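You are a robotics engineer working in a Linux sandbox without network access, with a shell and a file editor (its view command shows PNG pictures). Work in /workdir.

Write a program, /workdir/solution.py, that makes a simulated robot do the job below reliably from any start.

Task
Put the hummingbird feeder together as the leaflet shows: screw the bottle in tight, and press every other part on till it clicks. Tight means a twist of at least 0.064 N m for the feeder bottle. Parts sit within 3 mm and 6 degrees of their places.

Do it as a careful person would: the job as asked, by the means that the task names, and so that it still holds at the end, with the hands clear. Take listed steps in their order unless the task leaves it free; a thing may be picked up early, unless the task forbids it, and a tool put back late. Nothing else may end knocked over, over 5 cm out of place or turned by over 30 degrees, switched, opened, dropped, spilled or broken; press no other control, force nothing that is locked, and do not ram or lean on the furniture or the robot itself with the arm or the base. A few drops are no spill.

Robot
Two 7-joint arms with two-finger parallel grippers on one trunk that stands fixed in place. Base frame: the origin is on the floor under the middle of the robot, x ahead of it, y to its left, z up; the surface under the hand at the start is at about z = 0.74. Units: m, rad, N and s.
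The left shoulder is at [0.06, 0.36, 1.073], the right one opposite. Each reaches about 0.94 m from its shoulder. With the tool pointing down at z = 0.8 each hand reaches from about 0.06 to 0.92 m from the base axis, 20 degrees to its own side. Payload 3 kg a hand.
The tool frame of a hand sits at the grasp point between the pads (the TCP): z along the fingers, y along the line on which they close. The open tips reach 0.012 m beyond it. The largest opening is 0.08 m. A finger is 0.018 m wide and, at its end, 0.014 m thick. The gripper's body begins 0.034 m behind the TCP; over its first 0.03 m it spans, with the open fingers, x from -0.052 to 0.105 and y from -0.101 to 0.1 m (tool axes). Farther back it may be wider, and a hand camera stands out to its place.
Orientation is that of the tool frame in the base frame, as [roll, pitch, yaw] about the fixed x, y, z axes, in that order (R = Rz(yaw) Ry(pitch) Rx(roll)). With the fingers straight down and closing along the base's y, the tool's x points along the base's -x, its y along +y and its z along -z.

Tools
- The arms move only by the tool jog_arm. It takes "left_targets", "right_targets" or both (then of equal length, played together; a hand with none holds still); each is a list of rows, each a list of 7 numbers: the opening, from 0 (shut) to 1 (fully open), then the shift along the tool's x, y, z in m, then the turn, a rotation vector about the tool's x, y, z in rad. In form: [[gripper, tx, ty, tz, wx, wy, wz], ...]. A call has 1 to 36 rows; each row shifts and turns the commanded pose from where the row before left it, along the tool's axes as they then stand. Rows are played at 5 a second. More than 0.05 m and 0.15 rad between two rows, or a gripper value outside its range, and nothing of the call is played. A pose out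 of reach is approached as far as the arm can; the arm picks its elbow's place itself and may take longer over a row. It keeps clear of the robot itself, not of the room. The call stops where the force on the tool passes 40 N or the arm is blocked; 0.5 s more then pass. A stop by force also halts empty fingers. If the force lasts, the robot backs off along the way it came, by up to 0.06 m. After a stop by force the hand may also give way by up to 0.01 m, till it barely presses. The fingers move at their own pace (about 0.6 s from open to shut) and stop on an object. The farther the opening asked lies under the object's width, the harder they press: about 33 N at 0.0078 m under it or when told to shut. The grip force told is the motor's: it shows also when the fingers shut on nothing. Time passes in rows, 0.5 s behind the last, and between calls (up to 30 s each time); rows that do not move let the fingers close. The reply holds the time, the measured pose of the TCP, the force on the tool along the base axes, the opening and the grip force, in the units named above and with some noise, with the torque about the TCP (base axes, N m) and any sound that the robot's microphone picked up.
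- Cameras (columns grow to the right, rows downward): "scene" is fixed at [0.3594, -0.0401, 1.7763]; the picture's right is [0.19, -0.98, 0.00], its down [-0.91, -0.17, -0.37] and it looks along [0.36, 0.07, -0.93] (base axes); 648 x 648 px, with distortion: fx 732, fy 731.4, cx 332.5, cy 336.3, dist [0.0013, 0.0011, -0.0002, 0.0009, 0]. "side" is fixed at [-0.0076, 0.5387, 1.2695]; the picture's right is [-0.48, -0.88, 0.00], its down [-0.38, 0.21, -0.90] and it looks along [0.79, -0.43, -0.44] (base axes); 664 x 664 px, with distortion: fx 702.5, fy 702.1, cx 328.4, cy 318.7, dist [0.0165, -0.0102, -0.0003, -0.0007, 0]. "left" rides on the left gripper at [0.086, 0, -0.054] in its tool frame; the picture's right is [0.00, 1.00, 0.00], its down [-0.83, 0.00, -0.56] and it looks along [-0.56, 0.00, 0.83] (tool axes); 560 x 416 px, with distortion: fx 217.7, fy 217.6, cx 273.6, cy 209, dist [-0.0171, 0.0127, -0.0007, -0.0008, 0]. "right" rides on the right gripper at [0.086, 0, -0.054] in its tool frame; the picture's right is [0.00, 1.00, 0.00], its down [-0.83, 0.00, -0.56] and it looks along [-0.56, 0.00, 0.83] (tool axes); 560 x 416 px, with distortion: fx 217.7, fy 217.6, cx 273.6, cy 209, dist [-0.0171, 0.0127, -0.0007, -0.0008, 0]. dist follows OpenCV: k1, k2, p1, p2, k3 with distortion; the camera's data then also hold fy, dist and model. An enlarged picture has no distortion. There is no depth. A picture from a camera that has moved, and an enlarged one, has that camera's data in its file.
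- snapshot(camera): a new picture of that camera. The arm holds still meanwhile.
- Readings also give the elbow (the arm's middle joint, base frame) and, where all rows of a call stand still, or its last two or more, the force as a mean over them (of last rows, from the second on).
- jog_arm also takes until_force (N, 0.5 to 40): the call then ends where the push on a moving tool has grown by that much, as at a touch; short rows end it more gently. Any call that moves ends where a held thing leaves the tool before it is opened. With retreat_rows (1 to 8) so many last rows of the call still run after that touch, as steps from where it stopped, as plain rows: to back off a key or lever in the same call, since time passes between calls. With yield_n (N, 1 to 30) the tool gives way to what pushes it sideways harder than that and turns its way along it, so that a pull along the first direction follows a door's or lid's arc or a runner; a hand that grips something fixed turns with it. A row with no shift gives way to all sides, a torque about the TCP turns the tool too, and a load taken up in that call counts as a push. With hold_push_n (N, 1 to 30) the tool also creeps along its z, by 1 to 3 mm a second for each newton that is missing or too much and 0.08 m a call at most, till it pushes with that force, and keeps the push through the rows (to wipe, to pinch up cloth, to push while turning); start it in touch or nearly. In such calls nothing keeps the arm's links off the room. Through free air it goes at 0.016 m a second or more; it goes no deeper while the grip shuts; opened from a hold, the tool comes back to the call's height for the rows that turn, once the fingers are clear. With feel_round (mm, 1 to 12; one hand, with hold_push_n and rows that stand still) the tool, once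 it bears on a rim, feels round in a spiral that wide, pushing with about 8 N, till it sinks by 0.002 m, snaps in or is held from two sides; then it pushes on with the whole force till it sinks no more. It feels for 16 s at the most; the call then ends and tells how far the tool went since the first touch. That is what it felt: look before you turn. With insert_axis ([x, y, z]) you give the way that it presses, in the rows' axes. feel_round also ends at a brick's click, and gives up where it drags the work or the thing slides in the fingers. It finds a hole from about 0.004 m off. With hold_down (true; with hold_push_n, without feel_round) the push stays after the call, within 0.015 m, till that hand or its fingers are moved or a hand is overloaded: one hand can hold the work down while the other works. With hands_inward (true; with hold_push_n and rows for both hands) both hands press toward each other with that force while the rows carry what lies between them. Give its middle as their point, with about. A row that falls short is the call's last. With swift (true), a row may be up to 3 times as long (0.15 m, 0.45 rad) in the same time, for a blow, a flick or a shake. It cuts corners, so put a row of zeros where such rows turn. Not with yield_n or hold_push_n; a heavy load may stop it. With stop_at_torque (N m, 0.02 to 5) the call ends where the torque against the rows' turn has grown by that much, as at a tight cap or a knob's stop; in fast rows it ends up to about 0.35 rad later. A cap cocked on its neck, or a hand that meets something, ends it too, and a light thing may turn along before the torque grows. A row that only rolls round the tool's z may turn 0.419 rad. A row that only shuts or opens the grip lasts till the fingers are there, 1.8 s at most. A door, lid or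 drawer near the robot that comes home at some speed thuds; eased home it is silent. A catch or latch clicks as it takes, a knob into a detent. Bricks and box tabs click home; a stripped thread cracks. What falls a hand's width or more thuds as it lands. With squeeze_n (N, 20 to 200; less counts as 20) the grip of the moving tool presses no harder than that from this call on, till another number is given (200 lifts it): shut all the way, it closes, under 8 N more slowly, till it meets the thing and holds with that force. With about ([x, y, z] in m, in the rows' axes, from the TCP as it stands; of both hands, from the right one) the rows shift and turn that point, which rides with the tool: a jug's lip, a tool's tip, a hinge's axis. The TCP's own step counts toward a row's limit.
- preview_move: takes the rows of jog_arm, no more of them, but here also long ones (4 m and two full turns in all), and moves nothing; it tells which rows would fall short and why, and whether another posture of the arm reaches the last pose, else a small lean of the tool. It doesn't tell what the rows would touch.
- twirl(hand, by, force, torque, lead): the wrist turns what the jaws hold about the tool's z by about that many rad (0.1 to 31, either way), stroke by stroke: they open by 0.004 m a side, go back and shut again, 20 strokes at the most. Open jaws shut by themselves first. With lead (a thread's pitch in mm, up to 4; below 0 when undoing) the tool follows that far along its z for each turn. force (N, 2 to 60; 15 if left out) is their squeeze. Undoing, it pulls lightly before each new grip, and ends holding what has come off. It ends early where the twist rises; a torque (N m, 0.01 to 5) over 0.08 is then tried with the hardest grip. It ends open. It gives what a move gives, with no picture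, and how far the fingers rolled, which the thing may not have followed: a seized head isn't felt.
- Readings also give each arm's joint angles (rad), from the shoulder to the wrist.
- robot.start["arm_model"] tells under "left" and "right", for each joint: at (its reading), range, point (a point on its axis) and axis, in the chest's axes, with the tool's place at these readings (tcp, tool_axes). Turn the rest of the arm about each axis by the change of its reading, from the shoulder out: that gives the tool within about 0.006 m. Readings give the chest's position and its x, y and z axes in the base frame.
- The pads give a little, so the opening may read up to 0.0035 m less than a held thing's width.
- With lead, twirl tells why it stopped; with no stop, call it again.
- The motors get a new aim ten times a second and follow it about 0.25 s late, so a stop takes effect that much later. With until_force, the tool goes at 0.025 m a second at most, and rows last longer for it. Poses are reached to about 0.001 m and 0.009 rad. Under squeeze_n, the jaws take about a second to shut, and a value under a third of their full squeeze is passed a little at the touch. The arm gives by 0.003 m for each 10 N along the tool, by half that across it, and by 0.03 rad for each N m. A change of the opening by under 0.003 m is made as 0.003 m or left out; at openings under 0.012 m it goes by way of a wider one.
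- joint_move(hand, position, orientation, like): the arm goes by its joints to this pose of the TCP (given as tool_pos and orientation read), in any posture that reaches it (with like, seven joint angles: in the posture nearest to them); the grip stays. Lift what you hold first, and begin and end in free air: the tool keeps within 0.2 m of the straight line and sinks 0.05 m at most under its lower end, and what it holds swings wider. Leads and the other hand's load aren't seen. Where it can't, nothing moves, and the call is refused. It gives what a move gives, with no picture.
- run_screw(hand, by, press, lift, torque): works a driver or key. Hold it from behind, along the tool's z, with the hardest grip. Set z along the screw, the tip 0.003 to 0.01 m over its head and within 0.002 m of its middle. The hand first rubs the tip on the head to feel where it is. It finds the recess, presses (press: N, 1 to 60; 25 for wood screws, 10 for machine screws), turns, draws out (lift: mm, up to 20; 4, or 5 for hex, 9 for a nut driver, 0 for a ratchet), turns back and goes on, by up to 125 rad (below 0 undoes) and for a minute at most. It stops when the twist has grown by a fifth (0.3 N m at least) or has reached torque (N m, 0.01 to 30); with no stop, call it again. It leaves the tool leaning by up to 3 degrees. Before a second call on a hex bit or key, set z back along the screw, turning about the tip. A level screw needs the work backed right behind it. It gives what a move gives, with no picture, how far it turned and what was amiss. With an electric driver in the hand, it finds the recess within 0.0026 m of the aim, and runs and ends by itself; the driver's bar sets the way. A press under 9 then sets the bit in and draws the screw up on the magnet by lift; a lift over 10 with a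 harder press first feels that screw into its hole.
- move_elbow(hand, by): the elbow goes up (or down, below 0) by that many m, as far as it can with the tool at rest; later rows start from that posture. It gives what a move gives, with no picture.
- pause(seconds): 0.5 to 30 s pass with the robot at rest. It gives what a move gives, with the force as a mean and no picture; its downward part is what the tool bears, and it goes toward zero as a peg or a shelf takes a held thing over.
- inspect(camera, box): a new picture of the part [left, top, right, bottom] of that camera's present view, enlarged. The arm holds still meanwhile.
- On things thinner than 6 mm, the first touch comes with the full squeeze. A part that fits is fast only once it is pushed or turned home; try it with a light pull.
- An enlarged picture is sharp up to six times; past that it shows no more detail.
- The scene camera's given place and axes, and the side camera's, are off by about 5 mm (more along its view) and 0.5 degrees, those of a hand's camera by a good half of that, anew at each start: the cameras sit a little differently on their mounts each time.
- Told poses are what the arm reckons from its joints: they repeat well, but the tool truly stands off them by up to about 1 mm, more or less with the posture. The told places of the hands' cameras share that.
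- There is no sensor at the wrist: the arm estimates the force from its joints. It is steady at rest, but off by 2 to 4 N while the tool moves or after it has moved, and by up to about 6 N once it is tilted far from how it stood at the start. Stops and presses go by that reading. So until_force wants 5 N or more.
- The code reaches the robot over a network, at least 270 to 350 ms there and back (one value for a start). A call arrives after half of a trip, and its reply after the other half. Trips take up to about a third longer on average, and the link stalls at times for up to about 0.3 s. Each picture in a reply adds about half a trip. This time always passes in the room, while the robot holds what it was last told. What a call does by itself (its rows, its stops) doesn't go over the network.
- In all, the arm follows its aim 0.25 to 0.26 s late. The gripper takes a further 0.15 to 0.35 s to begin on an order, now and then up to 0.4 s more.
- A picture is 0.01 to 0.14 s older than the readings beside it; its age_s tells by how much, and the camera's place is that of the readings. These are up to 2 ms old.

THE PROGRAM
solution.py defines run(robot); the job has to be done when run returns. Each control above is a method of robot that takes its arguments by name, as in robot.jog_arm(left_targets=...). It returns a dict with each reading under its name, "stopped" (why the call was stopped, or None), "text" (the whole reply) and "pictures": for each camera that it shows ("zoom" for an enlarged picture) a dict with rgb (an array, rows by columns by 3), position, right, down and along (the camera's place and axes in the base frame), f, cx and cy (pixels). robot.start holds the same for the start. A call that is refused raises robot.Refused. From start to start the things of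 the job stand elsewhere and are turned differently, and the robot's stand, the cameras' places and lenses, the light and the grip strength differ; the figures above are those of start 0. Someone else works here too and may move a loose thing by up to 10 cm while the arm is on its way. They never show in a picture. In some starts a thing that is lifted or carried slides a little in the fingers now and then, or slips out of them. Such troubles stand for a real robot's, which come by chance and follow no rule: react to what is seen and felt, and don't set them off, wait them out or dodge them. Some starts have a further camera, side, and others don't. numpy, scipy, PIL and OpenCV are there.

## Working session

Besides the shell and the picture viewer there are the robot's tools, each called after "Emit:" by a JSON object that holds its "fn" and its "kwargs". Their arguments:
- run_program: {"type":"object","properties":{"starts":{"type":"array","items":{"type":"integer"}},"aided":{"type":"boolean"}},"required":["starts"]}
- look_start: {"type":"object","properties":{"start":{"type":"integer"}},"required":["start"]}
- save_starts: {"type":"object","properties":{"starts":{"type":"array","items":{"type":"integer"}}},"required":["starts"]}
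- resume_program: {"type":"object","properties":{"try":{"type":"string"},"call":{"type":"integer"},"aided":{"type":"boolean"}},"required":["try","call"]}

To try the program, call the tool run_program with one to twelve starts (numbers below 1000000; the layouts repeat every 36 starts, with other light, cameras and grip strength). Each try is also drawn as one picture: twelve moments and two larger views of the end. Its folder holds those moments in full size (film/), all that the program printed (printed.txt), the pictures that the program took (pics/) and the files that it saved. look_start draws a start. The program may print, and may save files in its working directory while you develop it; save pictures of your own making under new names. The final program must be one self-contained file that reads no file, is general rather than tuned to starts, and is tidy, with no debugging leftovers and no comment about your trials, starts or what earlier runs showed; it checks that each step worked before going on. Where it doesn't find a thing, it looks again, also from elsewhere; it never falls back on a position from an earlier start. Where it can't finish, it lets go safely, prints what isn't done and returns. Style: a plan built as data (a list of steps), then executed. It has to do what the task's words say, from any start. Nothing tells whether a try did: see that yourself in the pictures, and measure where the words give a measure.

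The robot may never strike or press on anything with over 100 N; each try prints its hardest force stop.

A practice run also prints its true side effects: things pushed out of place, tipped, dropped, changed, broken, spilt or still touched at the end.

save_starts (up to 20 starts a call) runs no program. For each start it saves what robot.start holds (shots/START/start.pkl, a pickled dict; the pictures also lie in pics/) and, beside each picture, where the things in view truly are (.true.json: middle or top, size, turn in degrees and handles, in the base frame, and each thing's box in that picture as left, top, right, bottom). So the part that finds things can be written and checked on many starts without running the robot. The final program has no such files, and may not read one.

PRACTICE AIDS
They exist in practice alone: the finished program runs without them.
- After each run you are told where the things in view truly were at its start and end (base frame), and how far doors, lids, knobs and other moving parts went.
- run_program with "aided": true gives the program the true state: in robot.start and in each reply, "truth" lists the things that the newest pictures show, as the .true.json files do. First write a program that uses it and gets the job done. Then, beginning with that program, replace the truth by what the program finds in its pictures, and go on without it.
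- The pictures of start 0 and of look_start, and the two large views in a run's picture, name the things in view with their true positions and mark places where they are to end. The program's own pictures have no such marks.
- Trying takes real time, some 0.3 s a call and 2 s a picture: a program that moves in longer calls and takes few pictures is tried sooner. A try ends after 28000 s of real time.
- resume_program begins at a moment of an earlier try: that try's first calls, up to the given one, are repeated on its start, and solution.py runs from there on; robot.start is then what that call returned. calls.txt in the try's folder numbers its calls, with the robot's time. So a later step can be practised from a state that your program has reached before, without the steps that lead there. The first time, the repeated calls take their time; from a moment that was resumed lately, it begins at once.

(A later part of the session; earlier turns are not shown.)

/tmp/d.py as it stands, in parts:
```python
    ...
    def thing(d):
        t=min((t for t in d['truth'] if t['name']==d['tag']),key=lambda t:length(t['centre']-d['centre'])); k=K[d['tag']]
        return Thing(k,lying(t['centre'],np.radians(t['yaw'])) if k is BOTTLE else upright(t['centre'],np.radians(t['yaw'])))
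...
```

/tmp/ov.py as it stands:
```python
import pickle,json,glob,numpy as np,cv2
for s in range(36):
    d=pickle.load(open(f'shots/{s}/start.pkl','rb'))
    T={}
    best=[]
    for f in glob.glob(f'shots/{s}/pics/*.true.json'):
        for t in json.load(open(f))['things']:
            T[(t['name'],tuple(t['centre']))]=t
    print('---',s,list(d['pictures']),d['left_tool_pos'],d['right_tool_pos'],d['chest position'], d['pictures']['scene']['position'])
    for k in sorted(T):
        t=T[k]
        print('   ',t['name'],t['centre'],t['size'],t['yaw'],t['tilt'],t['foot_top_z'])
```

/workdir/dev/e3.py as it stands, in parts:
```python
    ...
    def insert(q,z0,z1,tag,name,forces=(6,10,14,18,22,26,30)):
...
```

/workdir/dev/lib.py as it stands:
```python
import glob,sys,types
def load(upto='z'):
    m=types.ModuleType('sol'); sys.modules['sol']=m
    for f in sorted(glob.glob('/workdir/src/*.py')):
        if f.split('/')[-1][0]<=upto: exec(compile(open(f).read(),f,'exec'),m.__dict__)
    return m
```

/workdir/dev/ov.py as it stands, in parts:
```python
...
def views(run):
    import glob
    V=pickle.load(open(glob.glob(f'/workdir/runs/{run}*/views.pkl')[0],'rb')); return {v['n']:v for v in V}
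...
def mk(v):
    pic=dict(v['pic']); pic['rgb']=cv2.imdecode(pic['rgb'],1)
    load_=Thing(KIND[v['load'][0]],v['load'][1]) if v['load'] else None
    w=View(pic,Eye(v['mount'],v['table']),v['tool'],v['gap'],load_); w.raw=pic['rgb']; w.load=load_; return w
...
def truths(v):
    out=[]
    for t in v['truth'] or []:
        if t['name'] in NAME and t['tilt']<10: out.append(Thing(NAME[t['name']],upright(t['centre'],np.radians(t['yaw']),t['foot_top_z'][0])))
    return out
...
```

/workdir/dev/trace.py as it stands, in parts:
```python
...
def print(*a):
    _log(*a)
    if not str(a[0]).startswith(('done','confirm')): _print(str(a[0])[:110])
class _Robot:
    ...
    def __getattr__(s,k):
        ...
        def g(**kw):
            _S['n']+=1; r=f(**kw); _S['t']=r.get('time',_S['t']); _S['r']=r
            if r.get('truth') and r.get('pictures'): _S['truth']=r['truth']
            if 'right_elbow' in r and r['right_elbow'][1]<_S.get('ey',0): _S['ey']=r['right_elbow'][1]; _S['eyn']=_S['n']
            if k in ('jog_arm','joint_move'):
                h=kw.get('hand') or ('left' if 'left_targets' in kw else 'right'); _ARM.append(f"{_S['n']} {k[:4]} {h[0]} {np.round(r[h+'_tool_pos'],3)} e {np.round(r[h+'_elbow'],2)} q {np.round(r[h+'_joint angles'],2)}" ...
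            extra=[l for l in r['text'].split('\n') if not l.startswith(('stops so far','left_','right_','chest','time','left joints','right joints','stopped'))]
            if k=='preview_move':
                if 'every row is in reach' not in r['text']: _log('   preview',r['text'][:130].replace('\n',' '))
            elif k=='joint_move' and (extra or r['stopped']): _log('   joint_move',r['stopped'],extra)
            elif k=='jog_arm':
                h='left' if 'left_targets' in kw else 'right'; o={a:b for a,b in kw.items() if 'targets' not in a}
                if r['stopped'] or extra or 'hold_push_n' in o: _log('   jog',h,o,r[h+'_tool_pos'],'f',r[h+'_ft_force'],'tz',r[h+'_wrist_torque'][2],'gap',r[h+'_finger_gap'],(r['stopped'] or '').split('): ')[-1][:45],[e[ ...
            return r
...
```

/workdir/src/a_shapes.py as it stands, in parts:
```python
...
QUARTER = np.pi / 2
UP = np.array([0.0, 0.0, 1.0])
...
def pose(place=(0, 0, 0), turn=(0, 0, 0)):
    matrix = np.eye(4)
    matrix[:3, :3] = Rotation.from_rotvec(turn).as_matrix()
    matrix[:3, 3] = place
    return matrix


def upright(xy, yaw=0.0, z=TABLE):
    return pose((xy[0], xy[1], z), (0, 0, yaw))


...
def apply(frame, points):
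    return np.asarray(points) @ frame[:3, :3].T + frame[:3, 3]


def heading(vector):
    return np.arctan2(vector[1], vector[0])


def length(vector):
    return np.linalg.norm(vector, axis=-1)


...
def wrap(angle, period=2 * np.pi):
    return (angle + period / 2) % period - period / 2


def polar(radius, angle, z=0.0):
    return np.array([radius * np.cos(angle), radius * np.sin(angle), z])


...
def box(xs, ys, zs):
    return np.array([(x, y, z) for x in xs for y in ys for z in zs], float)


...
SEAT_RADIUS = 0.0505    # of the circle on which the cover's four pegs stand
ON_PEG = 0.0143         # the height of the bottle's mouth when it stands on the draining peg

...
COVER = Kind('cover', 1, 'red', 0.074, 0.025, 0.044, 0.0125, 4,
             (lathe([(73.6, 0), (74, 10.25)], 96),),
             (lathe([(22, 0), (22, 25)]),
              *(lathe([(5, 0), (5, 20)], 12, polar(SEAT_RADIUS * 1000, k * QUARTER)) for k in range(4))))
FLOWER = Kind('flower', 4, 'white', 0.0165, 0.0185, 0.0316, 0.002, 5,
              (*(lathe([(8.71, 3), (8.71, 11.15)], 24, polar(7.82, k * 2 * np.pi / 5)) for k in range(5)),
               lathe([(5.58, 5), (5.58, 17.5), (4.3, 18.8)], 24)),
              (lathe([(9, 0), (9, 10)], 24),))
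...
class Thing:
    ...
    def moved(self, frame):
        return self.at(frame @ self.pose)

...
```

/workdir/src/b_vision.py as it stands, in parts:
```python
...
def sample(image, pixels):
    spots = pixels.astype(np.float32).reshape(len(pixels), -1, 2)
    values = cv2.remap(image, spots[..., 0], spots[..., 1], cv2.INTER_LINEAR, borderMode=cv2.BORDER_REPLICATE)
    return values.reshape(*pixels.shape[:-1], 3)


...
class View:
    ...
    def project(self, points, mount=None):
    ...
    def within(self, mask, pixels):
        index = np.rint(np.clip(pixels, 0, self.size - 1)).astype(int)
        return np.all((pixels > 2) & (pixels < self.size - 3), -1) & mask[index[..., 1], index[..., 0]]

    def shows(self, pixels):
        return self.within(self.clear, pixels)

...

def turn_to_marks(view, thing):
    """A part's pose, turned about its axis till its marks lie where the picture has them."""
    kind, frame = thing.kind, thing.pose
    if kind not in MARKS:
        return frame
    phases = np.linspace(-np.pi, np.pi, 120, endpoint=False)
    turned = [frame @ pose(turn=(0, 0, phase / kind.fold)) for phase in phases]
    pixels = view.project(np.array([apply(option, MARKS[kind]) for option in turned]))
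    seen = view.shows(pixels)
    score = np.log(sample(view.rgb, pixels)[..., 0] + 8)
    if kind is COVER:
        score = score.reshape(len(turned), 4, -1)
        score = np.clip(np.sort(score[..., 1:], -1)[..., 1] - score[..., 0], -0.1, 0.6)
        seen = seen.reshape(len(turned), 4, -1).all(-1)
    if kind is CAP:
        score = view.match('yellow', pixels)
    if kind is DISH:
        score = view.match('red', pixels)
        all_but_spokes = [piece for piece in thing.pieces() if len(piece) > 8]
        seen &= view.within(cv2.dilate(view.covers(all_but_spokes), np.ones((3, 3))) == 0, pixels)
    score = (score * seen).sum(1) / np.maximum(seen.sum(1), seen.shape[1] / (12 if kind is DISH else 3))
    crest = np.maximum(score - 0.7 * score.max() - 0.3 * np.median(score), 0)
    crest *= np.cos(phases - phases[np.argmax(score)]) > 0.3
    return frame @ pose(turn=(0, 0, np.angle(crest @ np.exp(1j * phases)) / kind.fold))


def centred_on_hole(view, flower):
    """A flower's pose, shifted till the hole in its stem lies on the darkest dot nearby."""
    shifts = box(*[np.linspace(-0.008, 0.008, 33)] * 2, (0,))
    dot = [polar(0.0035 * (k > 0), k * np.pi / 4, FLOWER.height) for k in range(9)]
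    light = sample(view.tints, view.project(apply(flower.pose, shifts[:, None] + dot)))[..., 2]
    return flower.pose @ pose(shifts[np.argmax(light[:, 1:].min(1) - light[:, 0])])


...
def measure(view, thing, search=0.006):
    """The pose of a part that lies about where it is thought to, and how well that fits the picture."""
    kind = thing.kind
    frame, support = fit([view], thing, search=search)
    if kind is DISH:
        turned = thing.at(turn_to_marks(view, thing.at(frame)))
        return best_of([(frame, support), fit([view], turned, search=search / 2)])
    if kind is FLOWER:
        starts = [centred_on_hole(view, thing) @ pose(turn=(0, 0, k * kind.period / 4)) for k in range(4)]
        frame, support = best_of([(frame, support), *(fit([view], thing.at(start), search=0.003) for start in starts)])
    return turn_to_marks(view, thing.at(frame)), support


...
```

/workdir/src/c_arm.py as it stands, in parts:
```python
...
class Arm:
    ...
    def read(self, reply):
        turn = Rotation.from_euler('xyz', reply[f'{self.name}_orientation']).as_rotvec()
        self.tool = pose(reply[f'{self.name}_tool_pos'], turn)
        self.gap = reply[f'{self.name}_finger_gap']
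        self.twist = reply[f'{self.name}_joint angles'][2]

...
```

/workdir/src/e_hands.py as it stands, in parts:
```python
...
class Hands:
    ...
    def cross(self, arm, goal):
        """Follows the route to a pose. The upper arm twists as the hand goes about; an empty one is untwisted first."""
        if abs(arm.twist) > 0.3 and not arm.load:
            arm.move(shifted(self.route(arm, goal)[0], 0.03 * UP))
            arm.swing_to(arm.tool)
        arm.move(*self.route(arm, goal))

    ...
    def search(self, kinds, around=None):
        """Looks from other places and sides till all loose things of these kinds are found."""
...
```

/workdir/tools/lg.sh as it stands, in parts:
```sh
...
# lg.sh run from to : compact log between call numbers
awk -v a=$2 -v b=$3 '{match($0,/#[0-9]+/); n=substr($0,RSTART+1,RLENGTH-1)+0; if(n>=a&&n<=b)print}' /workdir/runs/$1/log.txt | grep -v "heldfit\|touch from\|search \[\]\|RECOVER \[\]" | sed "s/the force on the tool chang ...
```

```bash
cd /workdir && grep -n "press flower 1 on" runs/025_start25/log.txt; awk '/done: press flower 1 on/{f=1} f' runs/025_start25/log.txt | grep -v "heldfit\|touch from\|search \[\]\|RECOVER \[\]" | sed "s/the force on the tool changed by as much as w//;s/^\[[0-9]*s #/#/;s/  */ /g;s/'until_force'/uf/;s/'hold_push_n'/hp/" | cut -c1-190 | head -48
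```

```text
91:[351s #178] done: press flower 1 on
#178] done: press flower 1 on
#178] pick left flower [0.725 0.39 ]
#181] saw flower [0.7253 0.3892] yaw 71.0 1.0 err=[ 0.3 -0.8] z=[0.74, 0.758] tilt=0
#186] holds 0.0307 at [-0.1529 0.0147 13.9999] lean 0 spin 1.04
#189] in hand: shift [-0.4 -0.4 0. ] turn [-0. -1.6 -1.8] err=[-0.1 -1.7] z=[0.806, 0.825] tilt=0
#189] saw dish [0.6411 0.0491] yaw 7.3 0.93 err=[-0.9 -0.9] z=[0.74, 0.782] tilt=0
#192] jog left {uf: 6} [0.6353, 0.0997, 0.79] f [0.8, 0.0, 0.6] tz 0.15 gap 0.0307 
#192] touched at [0.5 0.1 9. ]
#193] jog left {hp: 10} [0.6357, 0.0993, 0.7901] f [-2.2, 1.5, 10.3] tz 0.02 gap 0.0307 
#194] jog left {hp: 10, 'feel_round': 4} [0.6344, 0.0986, 0.7865] f [-0.4, -0.2, 8.5] tz -0.26 gap 0.0307 ['the left tool went since the first touch: [-0.0014, -0.0008, -0.0035]']
#195] jog left {hp: 10} [0.6345, 0.0986, 0.7865] f [-0.8, -0.3, 9.6] tz -0.35 gap 0.0307 
#196] jog left {hp: 18} [0.6349, 0.0981, 0.7852] f [-3.4, 0.2, 19.6] tz -0.24 gap 0.0307 
#197] jog left {hp: 25} [0.635, 0.098, 0.7851] f [-5.9, 1.5, 25.2] tz -0.27 gap 0.0307 
#198] jog left {hp: 30} [0.6351, 0.0981, 0.7841] f [-6.0, 0.8, 29.2] tz -0.1 gap 0.0307 
#199] jog left {uf: 37} [0.6364, 0.0982, 0.783] f [-0.6, 0.0, 3.0] tz 0.06 gap 0.0307 the force on the tool passed its limit at 41 
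#204] saw dish [0.6363 0.0557] yaw 9.2 0.97 err=[-0.7 -0.3] z=[0.74, 0.782] tilt=0
#206] saw dish [0.6358 0.0557] yaw 9.1 0.97 err=[-1.2 -0.3] z=[0.74, 0.782] tilt=0
#209] jog left {uf: 6} [0.6285, 0.1056, 0.7998] f [-2.7, 1.9, 6.2] tz -0.03 gap 0.0 
#209] touched at [0.7 0.1 2.3]
#210] jog left {hp: 10} [0.6292, 0.1061, 0.7993] f [-1.5, 1.3, 9.7] tz -0.09 gap 0.0 
#211] jog left {hp: 18} [0.6292, 0.106, 0.799] f [-3.8, 2.9, 16.6] tz -0.1 gap 0.0 
#212] jog left {hp: 25} [0.6294, 0.106, 0.7989] f [-7.3, 4.5, 24.9] tz -0.08 gap 0.0 
#213] jog left {hp: 30} [0.63, 0.1061, 0.7988] f [-8.1, 6.7, 30.6] tz -0.11 gap 0.0 
#214] jog left {uf: 37} [0.6314, 0.1055, 0.7987] f [-1.7, -1.4, 4.8] tz -0.06 gap 0.0101 the force on the tool passed its limit at 44 
#216] setback (press flower 2 on): the flower did not click
#217] RECOVER [('flower', [0.637, 0.099, 0.781], 26), (' guard', [0.677, 0.376, 0.748], 150)]
#220] saw dish [0.6366 0.0561] yaw 8.8 0.97 err=[-0.4 -0.9] z=[0.74, 0.782] tilt=0
#222] saw dish [0.6364 0.0565] yaw 8.7 0.97 err=[-0.6 -0.5] z=[0.74, 0.782] tilt=0
#222] setback (press flower 2 on): the flower did not stay on its seat
#223] search ['flower']
#297] RECOVER [('flower', [0.644, 0.101, 0.78], 18), (' guard', [0.677, 0.376, 0.748], 150)]
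#297] pick left flower [0.595 0.2525]
#301] saw flower [0.5963 0.2519] yaw 4.8 0.99 err=[-0.7 -1.1] z=[0.74, 0.758] tilt=0
#306] holds 0.0304 at [-0.1616 0.0055 14.0005] lean 0 spin 0.75
#309] in hand: shift [-0.5 -0.5 -0.1] turn [ 0.1 -1.4 0.2] err=[-1. -1.2] z=[0.807, 0.826] tilt=0
#309] saw dish [0.6363 0.0562] yaw 8.7 0.94 err=[-0.7 -0.8] z=[0.74, 0.782] tilt=0
#311] jog left {uf: 10} [0.6293, 0.1057, 0.7978] f [-1.2, -0.6, 1.7] tz 0.02 gap 0.0304 
#311] setback (press flower 2 on): the left arm stopped in row 3 (left hand): as asked; the commanded pose now lies on the row's line, as far along as the tool got
#315] jog left {uf: 6} [0.6208, 0.2501, 0.754] f [-0.4, 0.7, 0.4] tz -0.04 gap 0.0304 
#315] touched at [ 0.4 -0.4 0.1]
#317] put flower [0.62 0.25]
#317] search ['flower']
#391] RECOVER [(' guard', [0.677, 0.376, 0.748], 150)]
#391] pick left flower [0.62 0.25]
#395] saw flower [0.6211 0.2496] yaw -59.2 1.0 err=[ 0.1 -1.4] z=[0.74, 0.758] tilt=0
#400] holds 0.0307 at [ 0.3168 0.0055 13.8995] lean 0 spin 0.89
#403] in hand: shift [-0.1 -0.5 -0.1] turn [ 0. -1.3 1.7] err=[-1.2 -1.4] z=[0.807, 0.826] tilt=0
#403] saw dish [0.6365 0.056 ] yaw 8.6 0.95 err=[-1.5 -1. ] z=[0.74, 0.782] tilt=0
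```

```bash
cd /workdir && python3 - <<'E'
import sys; sys.path.insert(0,'dev')
from ov import *
import glob
for run in sorted(glob.glob('runs/02[135]_*')):
    V=views(run[5:]+'') if False else {v['n']:v for v in pickle.load(open(run+'/views.pkl','rb'))}
    out=[]
    for n,v in V.items():
        T={t['name']:t for t in v['truth'] or []}
        if 'nectar dish' in T and 'feeder cover' in T and abs(T['feeder cover']['centre'][2]-0.77)<0.0015 and v['load'] and v['load'][0] in('flower','bee guard'):
            out.append(int(round(np.degrees(wrap(np.radians(T['feeder cover']['yaw']-T['nectar dish']['yaw']),QUARTER)))))
    print(run[5:],out[:12])
V=views('025_start25'); 
for n in (189,204): print([(t['name'],t['centre'],t['yaw']) for t in V[n]['truth'] if 'dish' in t['name'] or 'cover' in t['name'] or 'flower' in t['name']])
E
python3 dev/ov.py 025_start25 189 204 220 309
```

```text
021_start0 [0, 0, 0, 1, 0, 0, 0, 0]
021_start10 [0, 0, 0, 0, 0, 0, 0]
021_start11 [1, 0, 1, 0, 0, 0, 0, 0]
021_start12 [-1, -1, 0, 0, -1, 0, 0, 0]
021_start2 [0, 0, 0, 0, 0, 0, 0, 0]
021_start3 [0, 1, 0, 0, 0, 1, 0, 0]
021_start7 [0, 0, 0, 0, 0, 0, 0, 0]
021_start9 [1, 1, 0, 0, 0, 0, 1, 0]
023_start1 [0, 0, 0, 0, 1, 1, 0, 0]
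023_start10 [0, 0, 0, 0, 0, 0, 0, 0]
023_start13 [0, 0, 0, 0, 0, 0, 1, 1]
023_start14 [1, 0, 0, 0, 0, 0, 1, 0]
023_start15 [0, 0, 0, 0, 0, -1, 0, 0]
023_start16 [2, 2, 3, 2, 2, 2, 2, 2]
023_start17 [0, 0, 0, 0, 0, 0, 0, 0]
023_start9 [3, 3, 3, 3, 3, 3, 3, 3]
025_start17 [0, 0, 0, 0, 0, 0, 0, 0]
025_start18 []
025_start19 [0, 0, 0, 0, 0, 0, 0, 0]
025_start20 [-1, 0, 0, 0, -1, -1, 0, -1]
025_start21 [0, 0, 0, 0, 0, 0, 0, 0]
025_start22 [1, 1, 1, 1, 1, 1, 1, 1]
025_start23 [0, 0, 0, 1, 1, 0, 0, 0]
025_start24 [0, 1, 0, 1, 0, 1, 0, 0]
025_start25 [4, 5, 4, 4, 4, 3]
025_start26 []
[('nectar dish', [0.642, 0.05, 0.761], -173.0), ('feeder cover', [0.642, 0.05, 0.77], -78.0), ('feeder flower', [0.691, 0.061, 0.776], 152.0), ('feeder flower', [0.636, 0.101, 0.815], -64.0), ('feeder flower', [0.597, 0.253, 0.749], -139.0), ('feeder flower', [0.621, 0.363, 0.749], 28.0)]
[('nectar dish', [0.637, 0.056, 0.761], -171.0), ('feeder cover', [0.637, 0.056, 0.77], -76.0), ('feeder flower', [0.685, 0.068, 0.776], 153.0), ('feeder flower', [0.637, 0.099, 0.781], -66.0), ('feeder flower', [0.597, 0.253, 0.749], -139.0), ('feeder flower', [0.621, 0.363, 0.749], 28.0)]
```

View /tmp/ov.png

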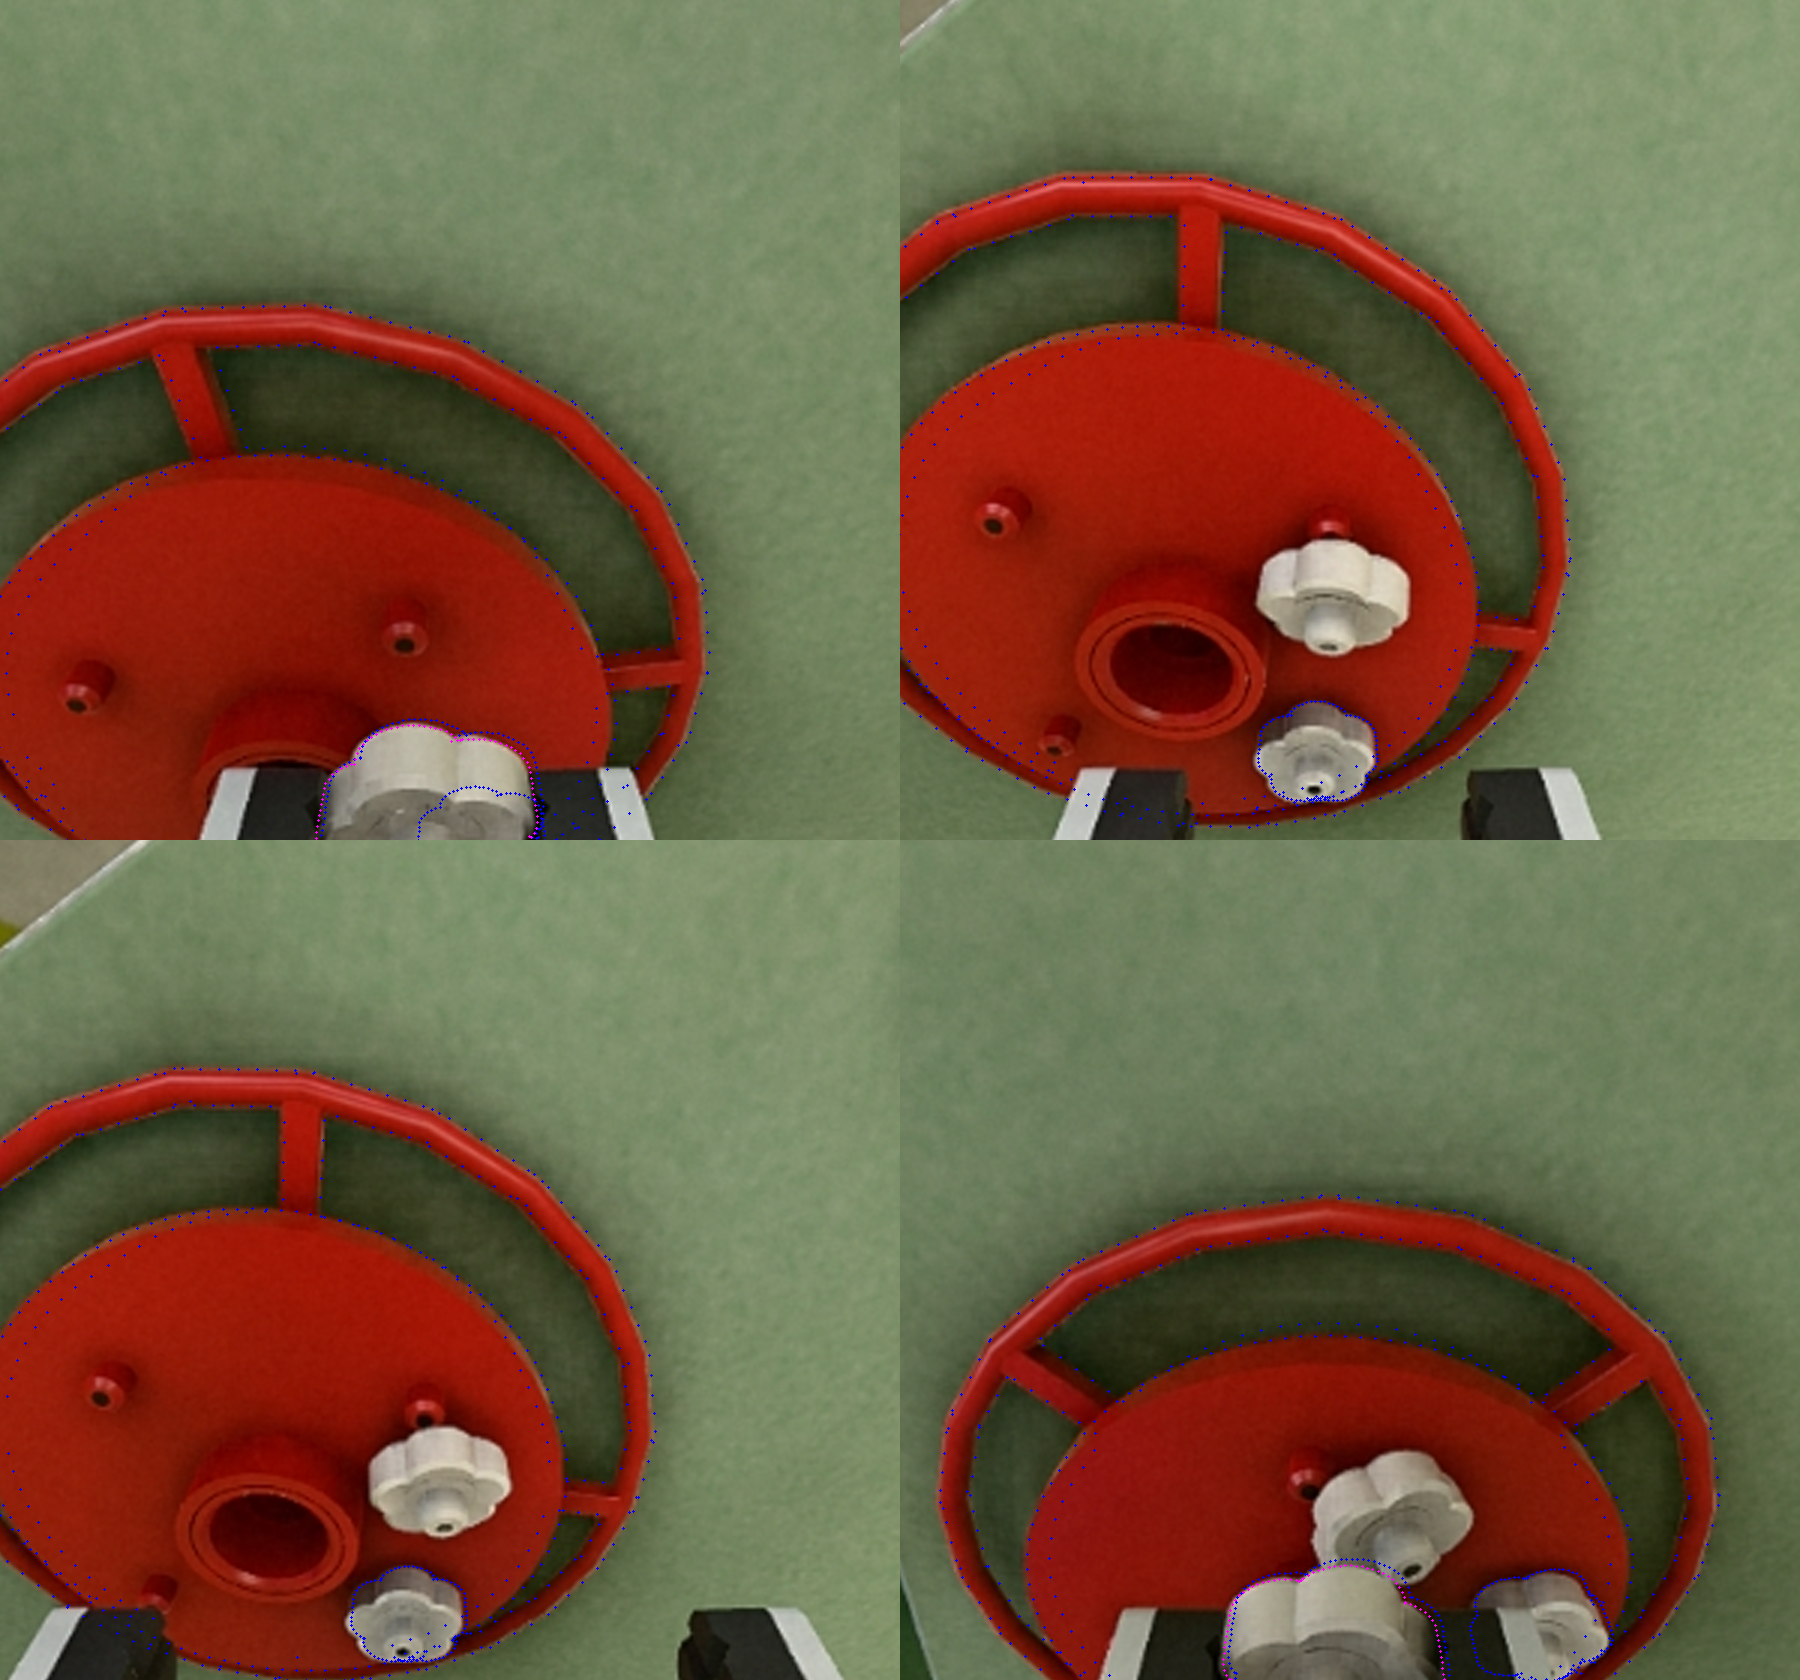

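```bash
cd /workdir && python3 - <<'E'
import sys; sys.path.insert(0,'dev')
from ov import *
import glob,re
for run in sorted(glob.glob('runs/02[35]_*')):
    V={v['n']:v for v in pickle.load(open(run+'/views.pkl','rb'))}
    L=open(run+'/log.txt').read().split('\n')
    out=[]
    for l in L:
        m=re.search(r'#(\d+)\]\s+saw cover .*yaw (\S+)',l)
        if m:
            v=V[int(m.group(1))]; t=[t for t in v['truth'] if t['name']=='feeder cover'][0]
            out.append(f"saw {np.degrees(wrap(np.radians(float(m.group(2))-t['yaw']),QUARTER)):.1f}")
        m=re.search(r'#(\d+)\]\s+in hand.*turn (\[.*?\])',l)
        if m and V[int(m.group(1))]['load'][0]=='cover':
            v=V[int(m.group(1))]; t=[t for t in v['truth'] if t['name']=='feeder cover'][0]; w=mk(v); c=w.load.moved(w.tool)
            f=turn_to_marks(w,c)
            out.append(f"held {np.degrees(wrap(c.yaw-np.radians(t['yaw']),QUARTER)):.1f} marks {np.degrees(wrap(heading(f[:,0])-np.radians(t['yaw']),QUARTER)):.1f} turn {m.group(2)}")
    print(run[5:],out)
E
```

```text
023_start1 ['saw 1.0', 'held 0.2 marks 0.2 turn [ 0.  -0.1 -0. ]']
023_start10 ['saw 0.4', 'held -0.1 marks -0.1 turn [ 0.1  0.1 -0. ]']
023_start13 ['saw 0.1', 'held 0.5 marks 0.5 turn [-0.  -0.3 -0. ]']
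023_start14 ['saw -0.6', 'held 0.0 marks 0.0 turn [ 0.1 -0.1  0. ]']
023_start15 ['saw -0.5', 'held -0.1 marks -0.1 turn [ 0.1  0.1 -0. ]']
023_start16 ['saw -0.3', 'held -2.1 marks -2.1 turn [ 0.  -0.2 -0. ]']
023_start17 ['saw -0.3', 'held -0.2 marks -0.2 turn [-0.   0.2  0. ]']
023_start9 ['saw 0.3', 'held -2.6 marks -2.6 turn [ 0.2 -0.3  0. ]']
025_start17 ['saw -0.6', 'held -0.4 marks -0.4 turn [ 0.  0. -0.]']
025_start18 ['saw -0.1', 'saw 0.3']
025_start19 ['saw 0.8', 'saw -0.3', 'held 0.4 marks 0.4 turn [-0. -0.  0.]']
025_start20 ['saw 0.2', 'held 0.2 marks 0.2 turn [ 0.  -0.2 -0. ]']
025_start21 ['saw 0.3', 'held 0.7 marks 0.7 turn [-0.1 -0.1 -0. ]']
025_start22 ['saw -0.5', 'saw -0.1', 'held 0.1 marks 0.1 turn [ 0.  -0.2 -0. ]']
025_start23 ['saw 0.0', 'held -0.6 marks -0.6 turn [ 0.  -0.1 -0. ]']
025_start24 ['saw -0.2', 'held -0.3 marks -0.3 turn [ 0.1 -0.1  0. ]']
025_start25 ['saw -0.5', 'saw -0.5', 'held -4.5 marks -4.5 turn [-0.1  0.  -0. ]']
025_start26 ['saw -0.3', 'held -0.3 marks -0.3 turn [-0. -0. -0.]']
```

```bash
cd /workdir && grep -c feel_round runs/02[135]*/log.txt | grep -v ":0"; python3 - <<'E'
import sys; sys.path.insert(0,'tools'); from sub import sub
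sub('src/b_vision.py',
("def turn_to_marks(view, thing):","def turn_to_marks(view, thing, held=False):"),
("    seen = view.shows(pixels)\n    score = np.log","    seen = view.within(view.clear | held, pixels)\n    score = np.log"))
E
python3 - <<'E'
import sys; sys.path.insert(0,'/workdir/dev')
from ov import *
import glob,re
for run in sorted(glob.glob('/workdir/runs/02[135]_*')):
    V={v['n']:v for v in pickle.load(open(run+'/views.pkl','rb'))}
    out=[]; ns=list(V)
    for i,(n,v) in enumerate(V.items()):
        if v['load'] and v['load'][0]=='cover':
            t=[t for t in v['truth'] if t['name']=='feeder cover'][0]; w=mk(v); c=w.load.moved(w.tool)
            f=turn_to_marks(w,c,True)
            out.append(f"held {np.degrees(wrap(c.yaw-np.radians(t['yaw']),QUARTER)):.1f} marks {np.degrees(wrap(heading(f[:,0])-np.radians(t['yaw']),QUARTER)):.1f}")
            v=V[ns[i+1]]; T=[t for t in truths(v) if t.kind is COVER]
            if T and abs(T[0].pose[2,3]-0.757)<0.002:
                w=mk(v); f=turn_to_marks(w,T[0]); out.append(f"seated {np.degrees(wrap(heading(f[:,0])-T[0].yaw,QUARTER)):.1f}")
    print(run[14:],out)
E
```

```text
runs/021_start10/log.txt:1
runs/021_start11/log.txt:1
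runs/021_start2/log.txt:2
runs/021_start7/log.txt:1
runs/023_start10/log.txt:1
runs/023_start13/log.txt:1
runs/023_start16/log.txt:3
runs/023_start9/log.txt:5
runs/025_start17/log.txt:1
runs/025_start20/log.txt:1
runs/025_start22/log.txt:1
runs/025_start25/log.txt:5
021_start0 ['held -0.2 marks -2.6', 'seated -0.8']
021_start10 ['held -0.0 marks -0.2', 'seated 0.3']
021_start11 ['held 0.4 marks 0.8', 'seated -0.1']
021_start12 ['held -0.4 marks -0.6', 'seated 0.2']
021_start2 ['held -0.3 marks -0.2', 'seated 1.6']
021_start3 ['held -0.1 marks -0.3', 'seated -0.1']
021_start7 ['held -0.4 marks -0.5', 'seated 0.3']
021_start9 ['held 0.1 marks -0.1', 'seated -0.3']
023_start1 ['held 0.2 marks 0.2', 'seated -1.2']
023_start10 ['held -0.1 marks -2.2', 'seated 0.0']
023_start13 ['held 0.5 marks 0.3', 'seated 0.7']
023_start14 ['held 0.0 marks 0.1', 'seated -0.7']
023_start15 ['held -0.1 marks -0.5', 'seated -0.0']
023_start16 ['held -2.1 marks -0.6', 'seated -0.4']
023_start17 ['held -0.2 marks -1.7', 'seated 0.9']
023_start9 ['held -2.6 marks -0.0', 'seated 0.1']
025_start17 ['held -0.4 marks -1.1', 'seated -1.5']
025_start18 []
025_start19 ['held 0.4 marks 0.8', 'seated 0.2']
025_start20 ['held 0.2 marks 0.1', 'seated 0.4']
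025_start21 ['held 0.7 marks 1.0', 'seated 0.6']
025_start22 ['held 0.1 marks 0.4', 'seated -0.4']
025_start23 ['held -0.6 marks -0.6', 'seated -0.1']
025_start24 ['held -0.3 marks -0.5', 'seated -0.1']
025_start25 ['held -4.5 marks -0.0', 'seated -0.0']
025_start26 ['held -0.3 marks -0.8', 'seated 43.0']
```

```bash
cd /workdir && python3 - <<'E'
import sys; sys.path.insert(0,'tools'); from sub import sub
sub('src/b_vision.py',
("def turn_to_marks(view, thing, held=False):","def turn_to_marks(view, thing):"),
("    seen = view.within(view.clear | held, pixels)\n    score = np.log","    seen = view.shows(pixels)\n    score = np.log"),
('''def centred_on_hole(view, flower):
    """A flower's pose, shifted till the hole in its stem lies on the darkest dot nearby."""
    shifts = box(*[np.linspace(-0.008, 0.008, 33)] * 2, (0,))
    dot = [polar(0.0035 * (k > 0), k * np.pi / 4, FLOWER.height) for k in range(9)]
    light = sample(view.tints, view.project(apply(flower.pose, shifts[:, None] + dot)))[..., 2]
    return flower.pose @ pose(shifts[np.argmax(light[:, 1:].min(1) - light[:, 0])])
''','''def find_hole(view, frame, point):
    """The shift from a point of a frame to the darkest dot beside it, and by how much that dot is darker."""
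    shifts = box(*[np.linspace(-0.008, 0.008, 41)] * 2, (0,))
    dot = [polar(0.003 * (k > 0), k * np.pi / 4) + point for k in range(9)]
    light = sample(view.tints, view.project(apply(frame, shifts[:, None] + dot)))[..., 2]
    depth = light[:, 1:].min(1) - light[:, 0]
    near = length(shifts - shifts[np.argmax(depth)]) < 0.003
    darkness = np.maximum(np.median(light[near, 0]) - light[near, 0], 1e-6)
    return darkness @ shifts[near] / darkness.sum(), depth.max()


def turn_to_pegs(view, frame):
    """The cover's pose, turned by a little till the holes in its pegs lie where the picture has them."""
    turns = []
    for peg in (polar(SEAT_RADIUS, k * QUARTER, PEG_HOLES) for k in range(4)):
        shift, depth = find_hole(view, frame, peg)
        if depth > 0.2 and abs(length((peg + shift)[:2]) - SEAT_RADIUS) < 0.002:
            turns.append(np.cross(peg, shift)[2] / SEAT_RADIUS ** 2)
    return frame @ pose(turn=np.mean(turns or 0) * UP)
'''),
("""        starts = [centred_on_hole(view, thing) @ pose(turn=(0, 0, k * kind.period / 4)) for k in range(4)]
""","""        centred = thing.pose @ pose(find_hole(view, thing.pose, kind.height * UP)[0])
        starts = [centred @ pose(turn=(0, 0, k * kind.period / 4)) for k in range(4)]
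"""))
sub('src/a_shapes.py',("ON_PEG = 0.0143 ","PEG_HOLES = 0.0195      # their height over the cover's foot\nON_PEG = 0.0143 "))
E
cat > dev/t_hole.py <<'E'
import sys; sys.path.insert(0,'/workdir/dev')
from ov import *
import glob,re
np.set_printoptions(precision=2,suppress=True,linewidth=200)
A={'flower':[],'bee guard':[]}
for run in sorted(glob.glob('/workdir/runs/02[135]_*')):
    V={v['n']:v for v in pickle.load(open(run+'/views.pkl','rb'))}
    out=[]; ns=list(V)
    for i,(n,v) in enumerate(V.items()):
        if not v['load']: continue
        if v['load'][0]=='cover':
            t=[t for t in v['truth'] if t['name']=='feeder cover'][0]; w=mk(v); c=w.load.moved(w.tool)
            f=turn_to_pegs(w,c.pose)
            out.append(f"held {np.degrees(wrap(c.yaw-np.radians(t['yaw']),QUARTER)):.1f} pegs {np.degrees(wrap(heading(f[:,0])-np.radians(t['yaw']),QUARTER)):.1f} "+str(np.array([find_hole(w,c.pose,polar(SEAT_RADIUS,k*QUARTER,PEG_HOLES))[1] for k in range(4)])))
        elif v['load'][0] in A:
            T=[t for t in truths(v) if t.kind is COVER]
            if not T: continue
            w=mk(v); f=upright(T[0].xy,T[0].yaw,0.757); h=PEG_HOLES if v['load'][0]=='flower' else 0.0285
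            pegs=[polar(SEAT_RADIUS,k*QUARTER,h) for k in range(4)]; p=min(pegs,key=lambda p:length(apply(f,p)[:2]-w.tool[:2,3]))
            s,d=find_hole(w,f,p); s=w.tool[:3,:3].T@f[:3,:3]@s
            # in-hand truth error
            L=w.load.moved(w.tool); t=min([t for t in truths(v) if t.kind is L.kind] or [L],key=lambda t:length(t.middle-L.middle)); e=w.tool[:3,:3].T@np.r_[L.xy-t.xy,0]
            A[v['load'][0]].append(np.r_[s[:2]*1e3,d,e[:2]*1e3])
    print(run[14:],out)
for k,a in A.items():
    a=np.array(a); print(k,len(a),'mean',a.mean(0),'sd',a.std(0),'depth pct',np.percentile(a[:,2],[0,3,10,50])); print(a[(np.abs(a[:,:2]).max(1)>2.2)|(a[:,2]<0.25)])
E
python3 dev/t_hole.py
```

```text
021_start0 ['held -0.2 pegs -0.7 [0.15 0.84 0.94 0.07]']
021_start10 ['held -0.0 pegs -0.0 [0.41 0.8  0.87 0.04]']
021_start11 ['held 0.4 pegs 0.5 [0.12 0.83 0.9  0.22]']
021_start12 ['held -0.4 pegs -0.7 [0.27 0.08 0.86 0.82]']
021_start2 ['held -0.3 pegs -0.3 [0.04 0.85 0.81 0.09]']
021_start3 ['held -0.1 pegs 0.1 [0.38 0.82 0.9  0.1 ]']
021_start7 ['held -0.4 pegs -0.3 [0.06 0.93 0.92 0.02]']
021_start9 ['held 0.1 pegs 0.2 [0.35 0.61 0.99 0.04]']
023_start1 ['held 0.2 pegs 0.2 [0.25 0.96 0.91 0.29]']
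023_start10 ['held -0.1 pegs -0.9 [0.42 0.86 0.93 0.05]']
023_start13 ['held 0.5 pegs 0.2 [0.34 0.65 1.03 0.13]']
023_start14 ['held 0.0 pegs 0.4 [0.74 0.77 0.07 0.19]']
023_start15 ['held -0.1 pegs -0.4 [0.3  0.79 1.02 0.04]']
023_start16 ['held -2.1 pegs -0.4 [0.36 0.84 1.05 0.02]']
023_start17 ['held -0.2 pegs -0.6 [0.27 0.71 0.77 0.03]']
023_start9 ['held -2.6 pegs 0.3 [0.23 0.29 1.05 0.02]']
025_start17 ['held -0.4 pegs -0.8 [0.26 0.76 0.78 0.03]']
025_start18 []
025_start19 ['held 0.4 pegs 0.6 [0.56 0.01 0.99 0.99]']
025_start20 ['held 0.2 pegs -0.0 [0.33 0.02 0.88 0.86]']
025_start21 ['held 0.7 pegs 0.8 [0.27 0.08 0.95 0.84]']
025_start22 ['held 0.1 pegs 0.2 [0.31 0.95 0.89 0.26]']
025_start23 ['held -0.6 pegs -0.6 [0.3  0.8  0.91 0.04]']
025_start24 ['held -0.3 pegs -0.6 [0.15 0.85 0.95 0.06]']
025_start25 ['held -4.5 pegs -0.2 [0.07 0.06 0.86 0.98]']
025_start26 ['held -0.3 pegs -0.5 [0.22 0.8  0.81 0.06]']
flower 98 mean [-0.06 -0.11  0.66 -0.43 -0.05] sd [1.88 0.75 0.17 0.66 0.51] depth pct [0.15 0.18 0.49 0.67]
[[ 0.32 -0.31  0.19 -0.03 -0.18]
 [ 7.52 -1.58  0.2   0.28  0.31]
 [-0.71 -0.12  0.23 -0.75  0.3 ]
 [ 8.34 -1.86  0.16 -1.36 -0.04]
 [ 7.85  0.58  0.16 -1.4  -0.71]
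 [-2.32  0.37  0.65 -1.44 -0.37]
 [-2.39 -0.79  0.58 -0.99 -0.16]
 [ 8.17 -1.2   0.15 -1.67  0.28]]
bee guard 91 mean [-0.36 -0.05  1.36 -0.11 -0.06] sd [0.69 0.67 0.34 0.62 0.48] depth pct [0.69 0.79 0.88 1.41]
[]
```

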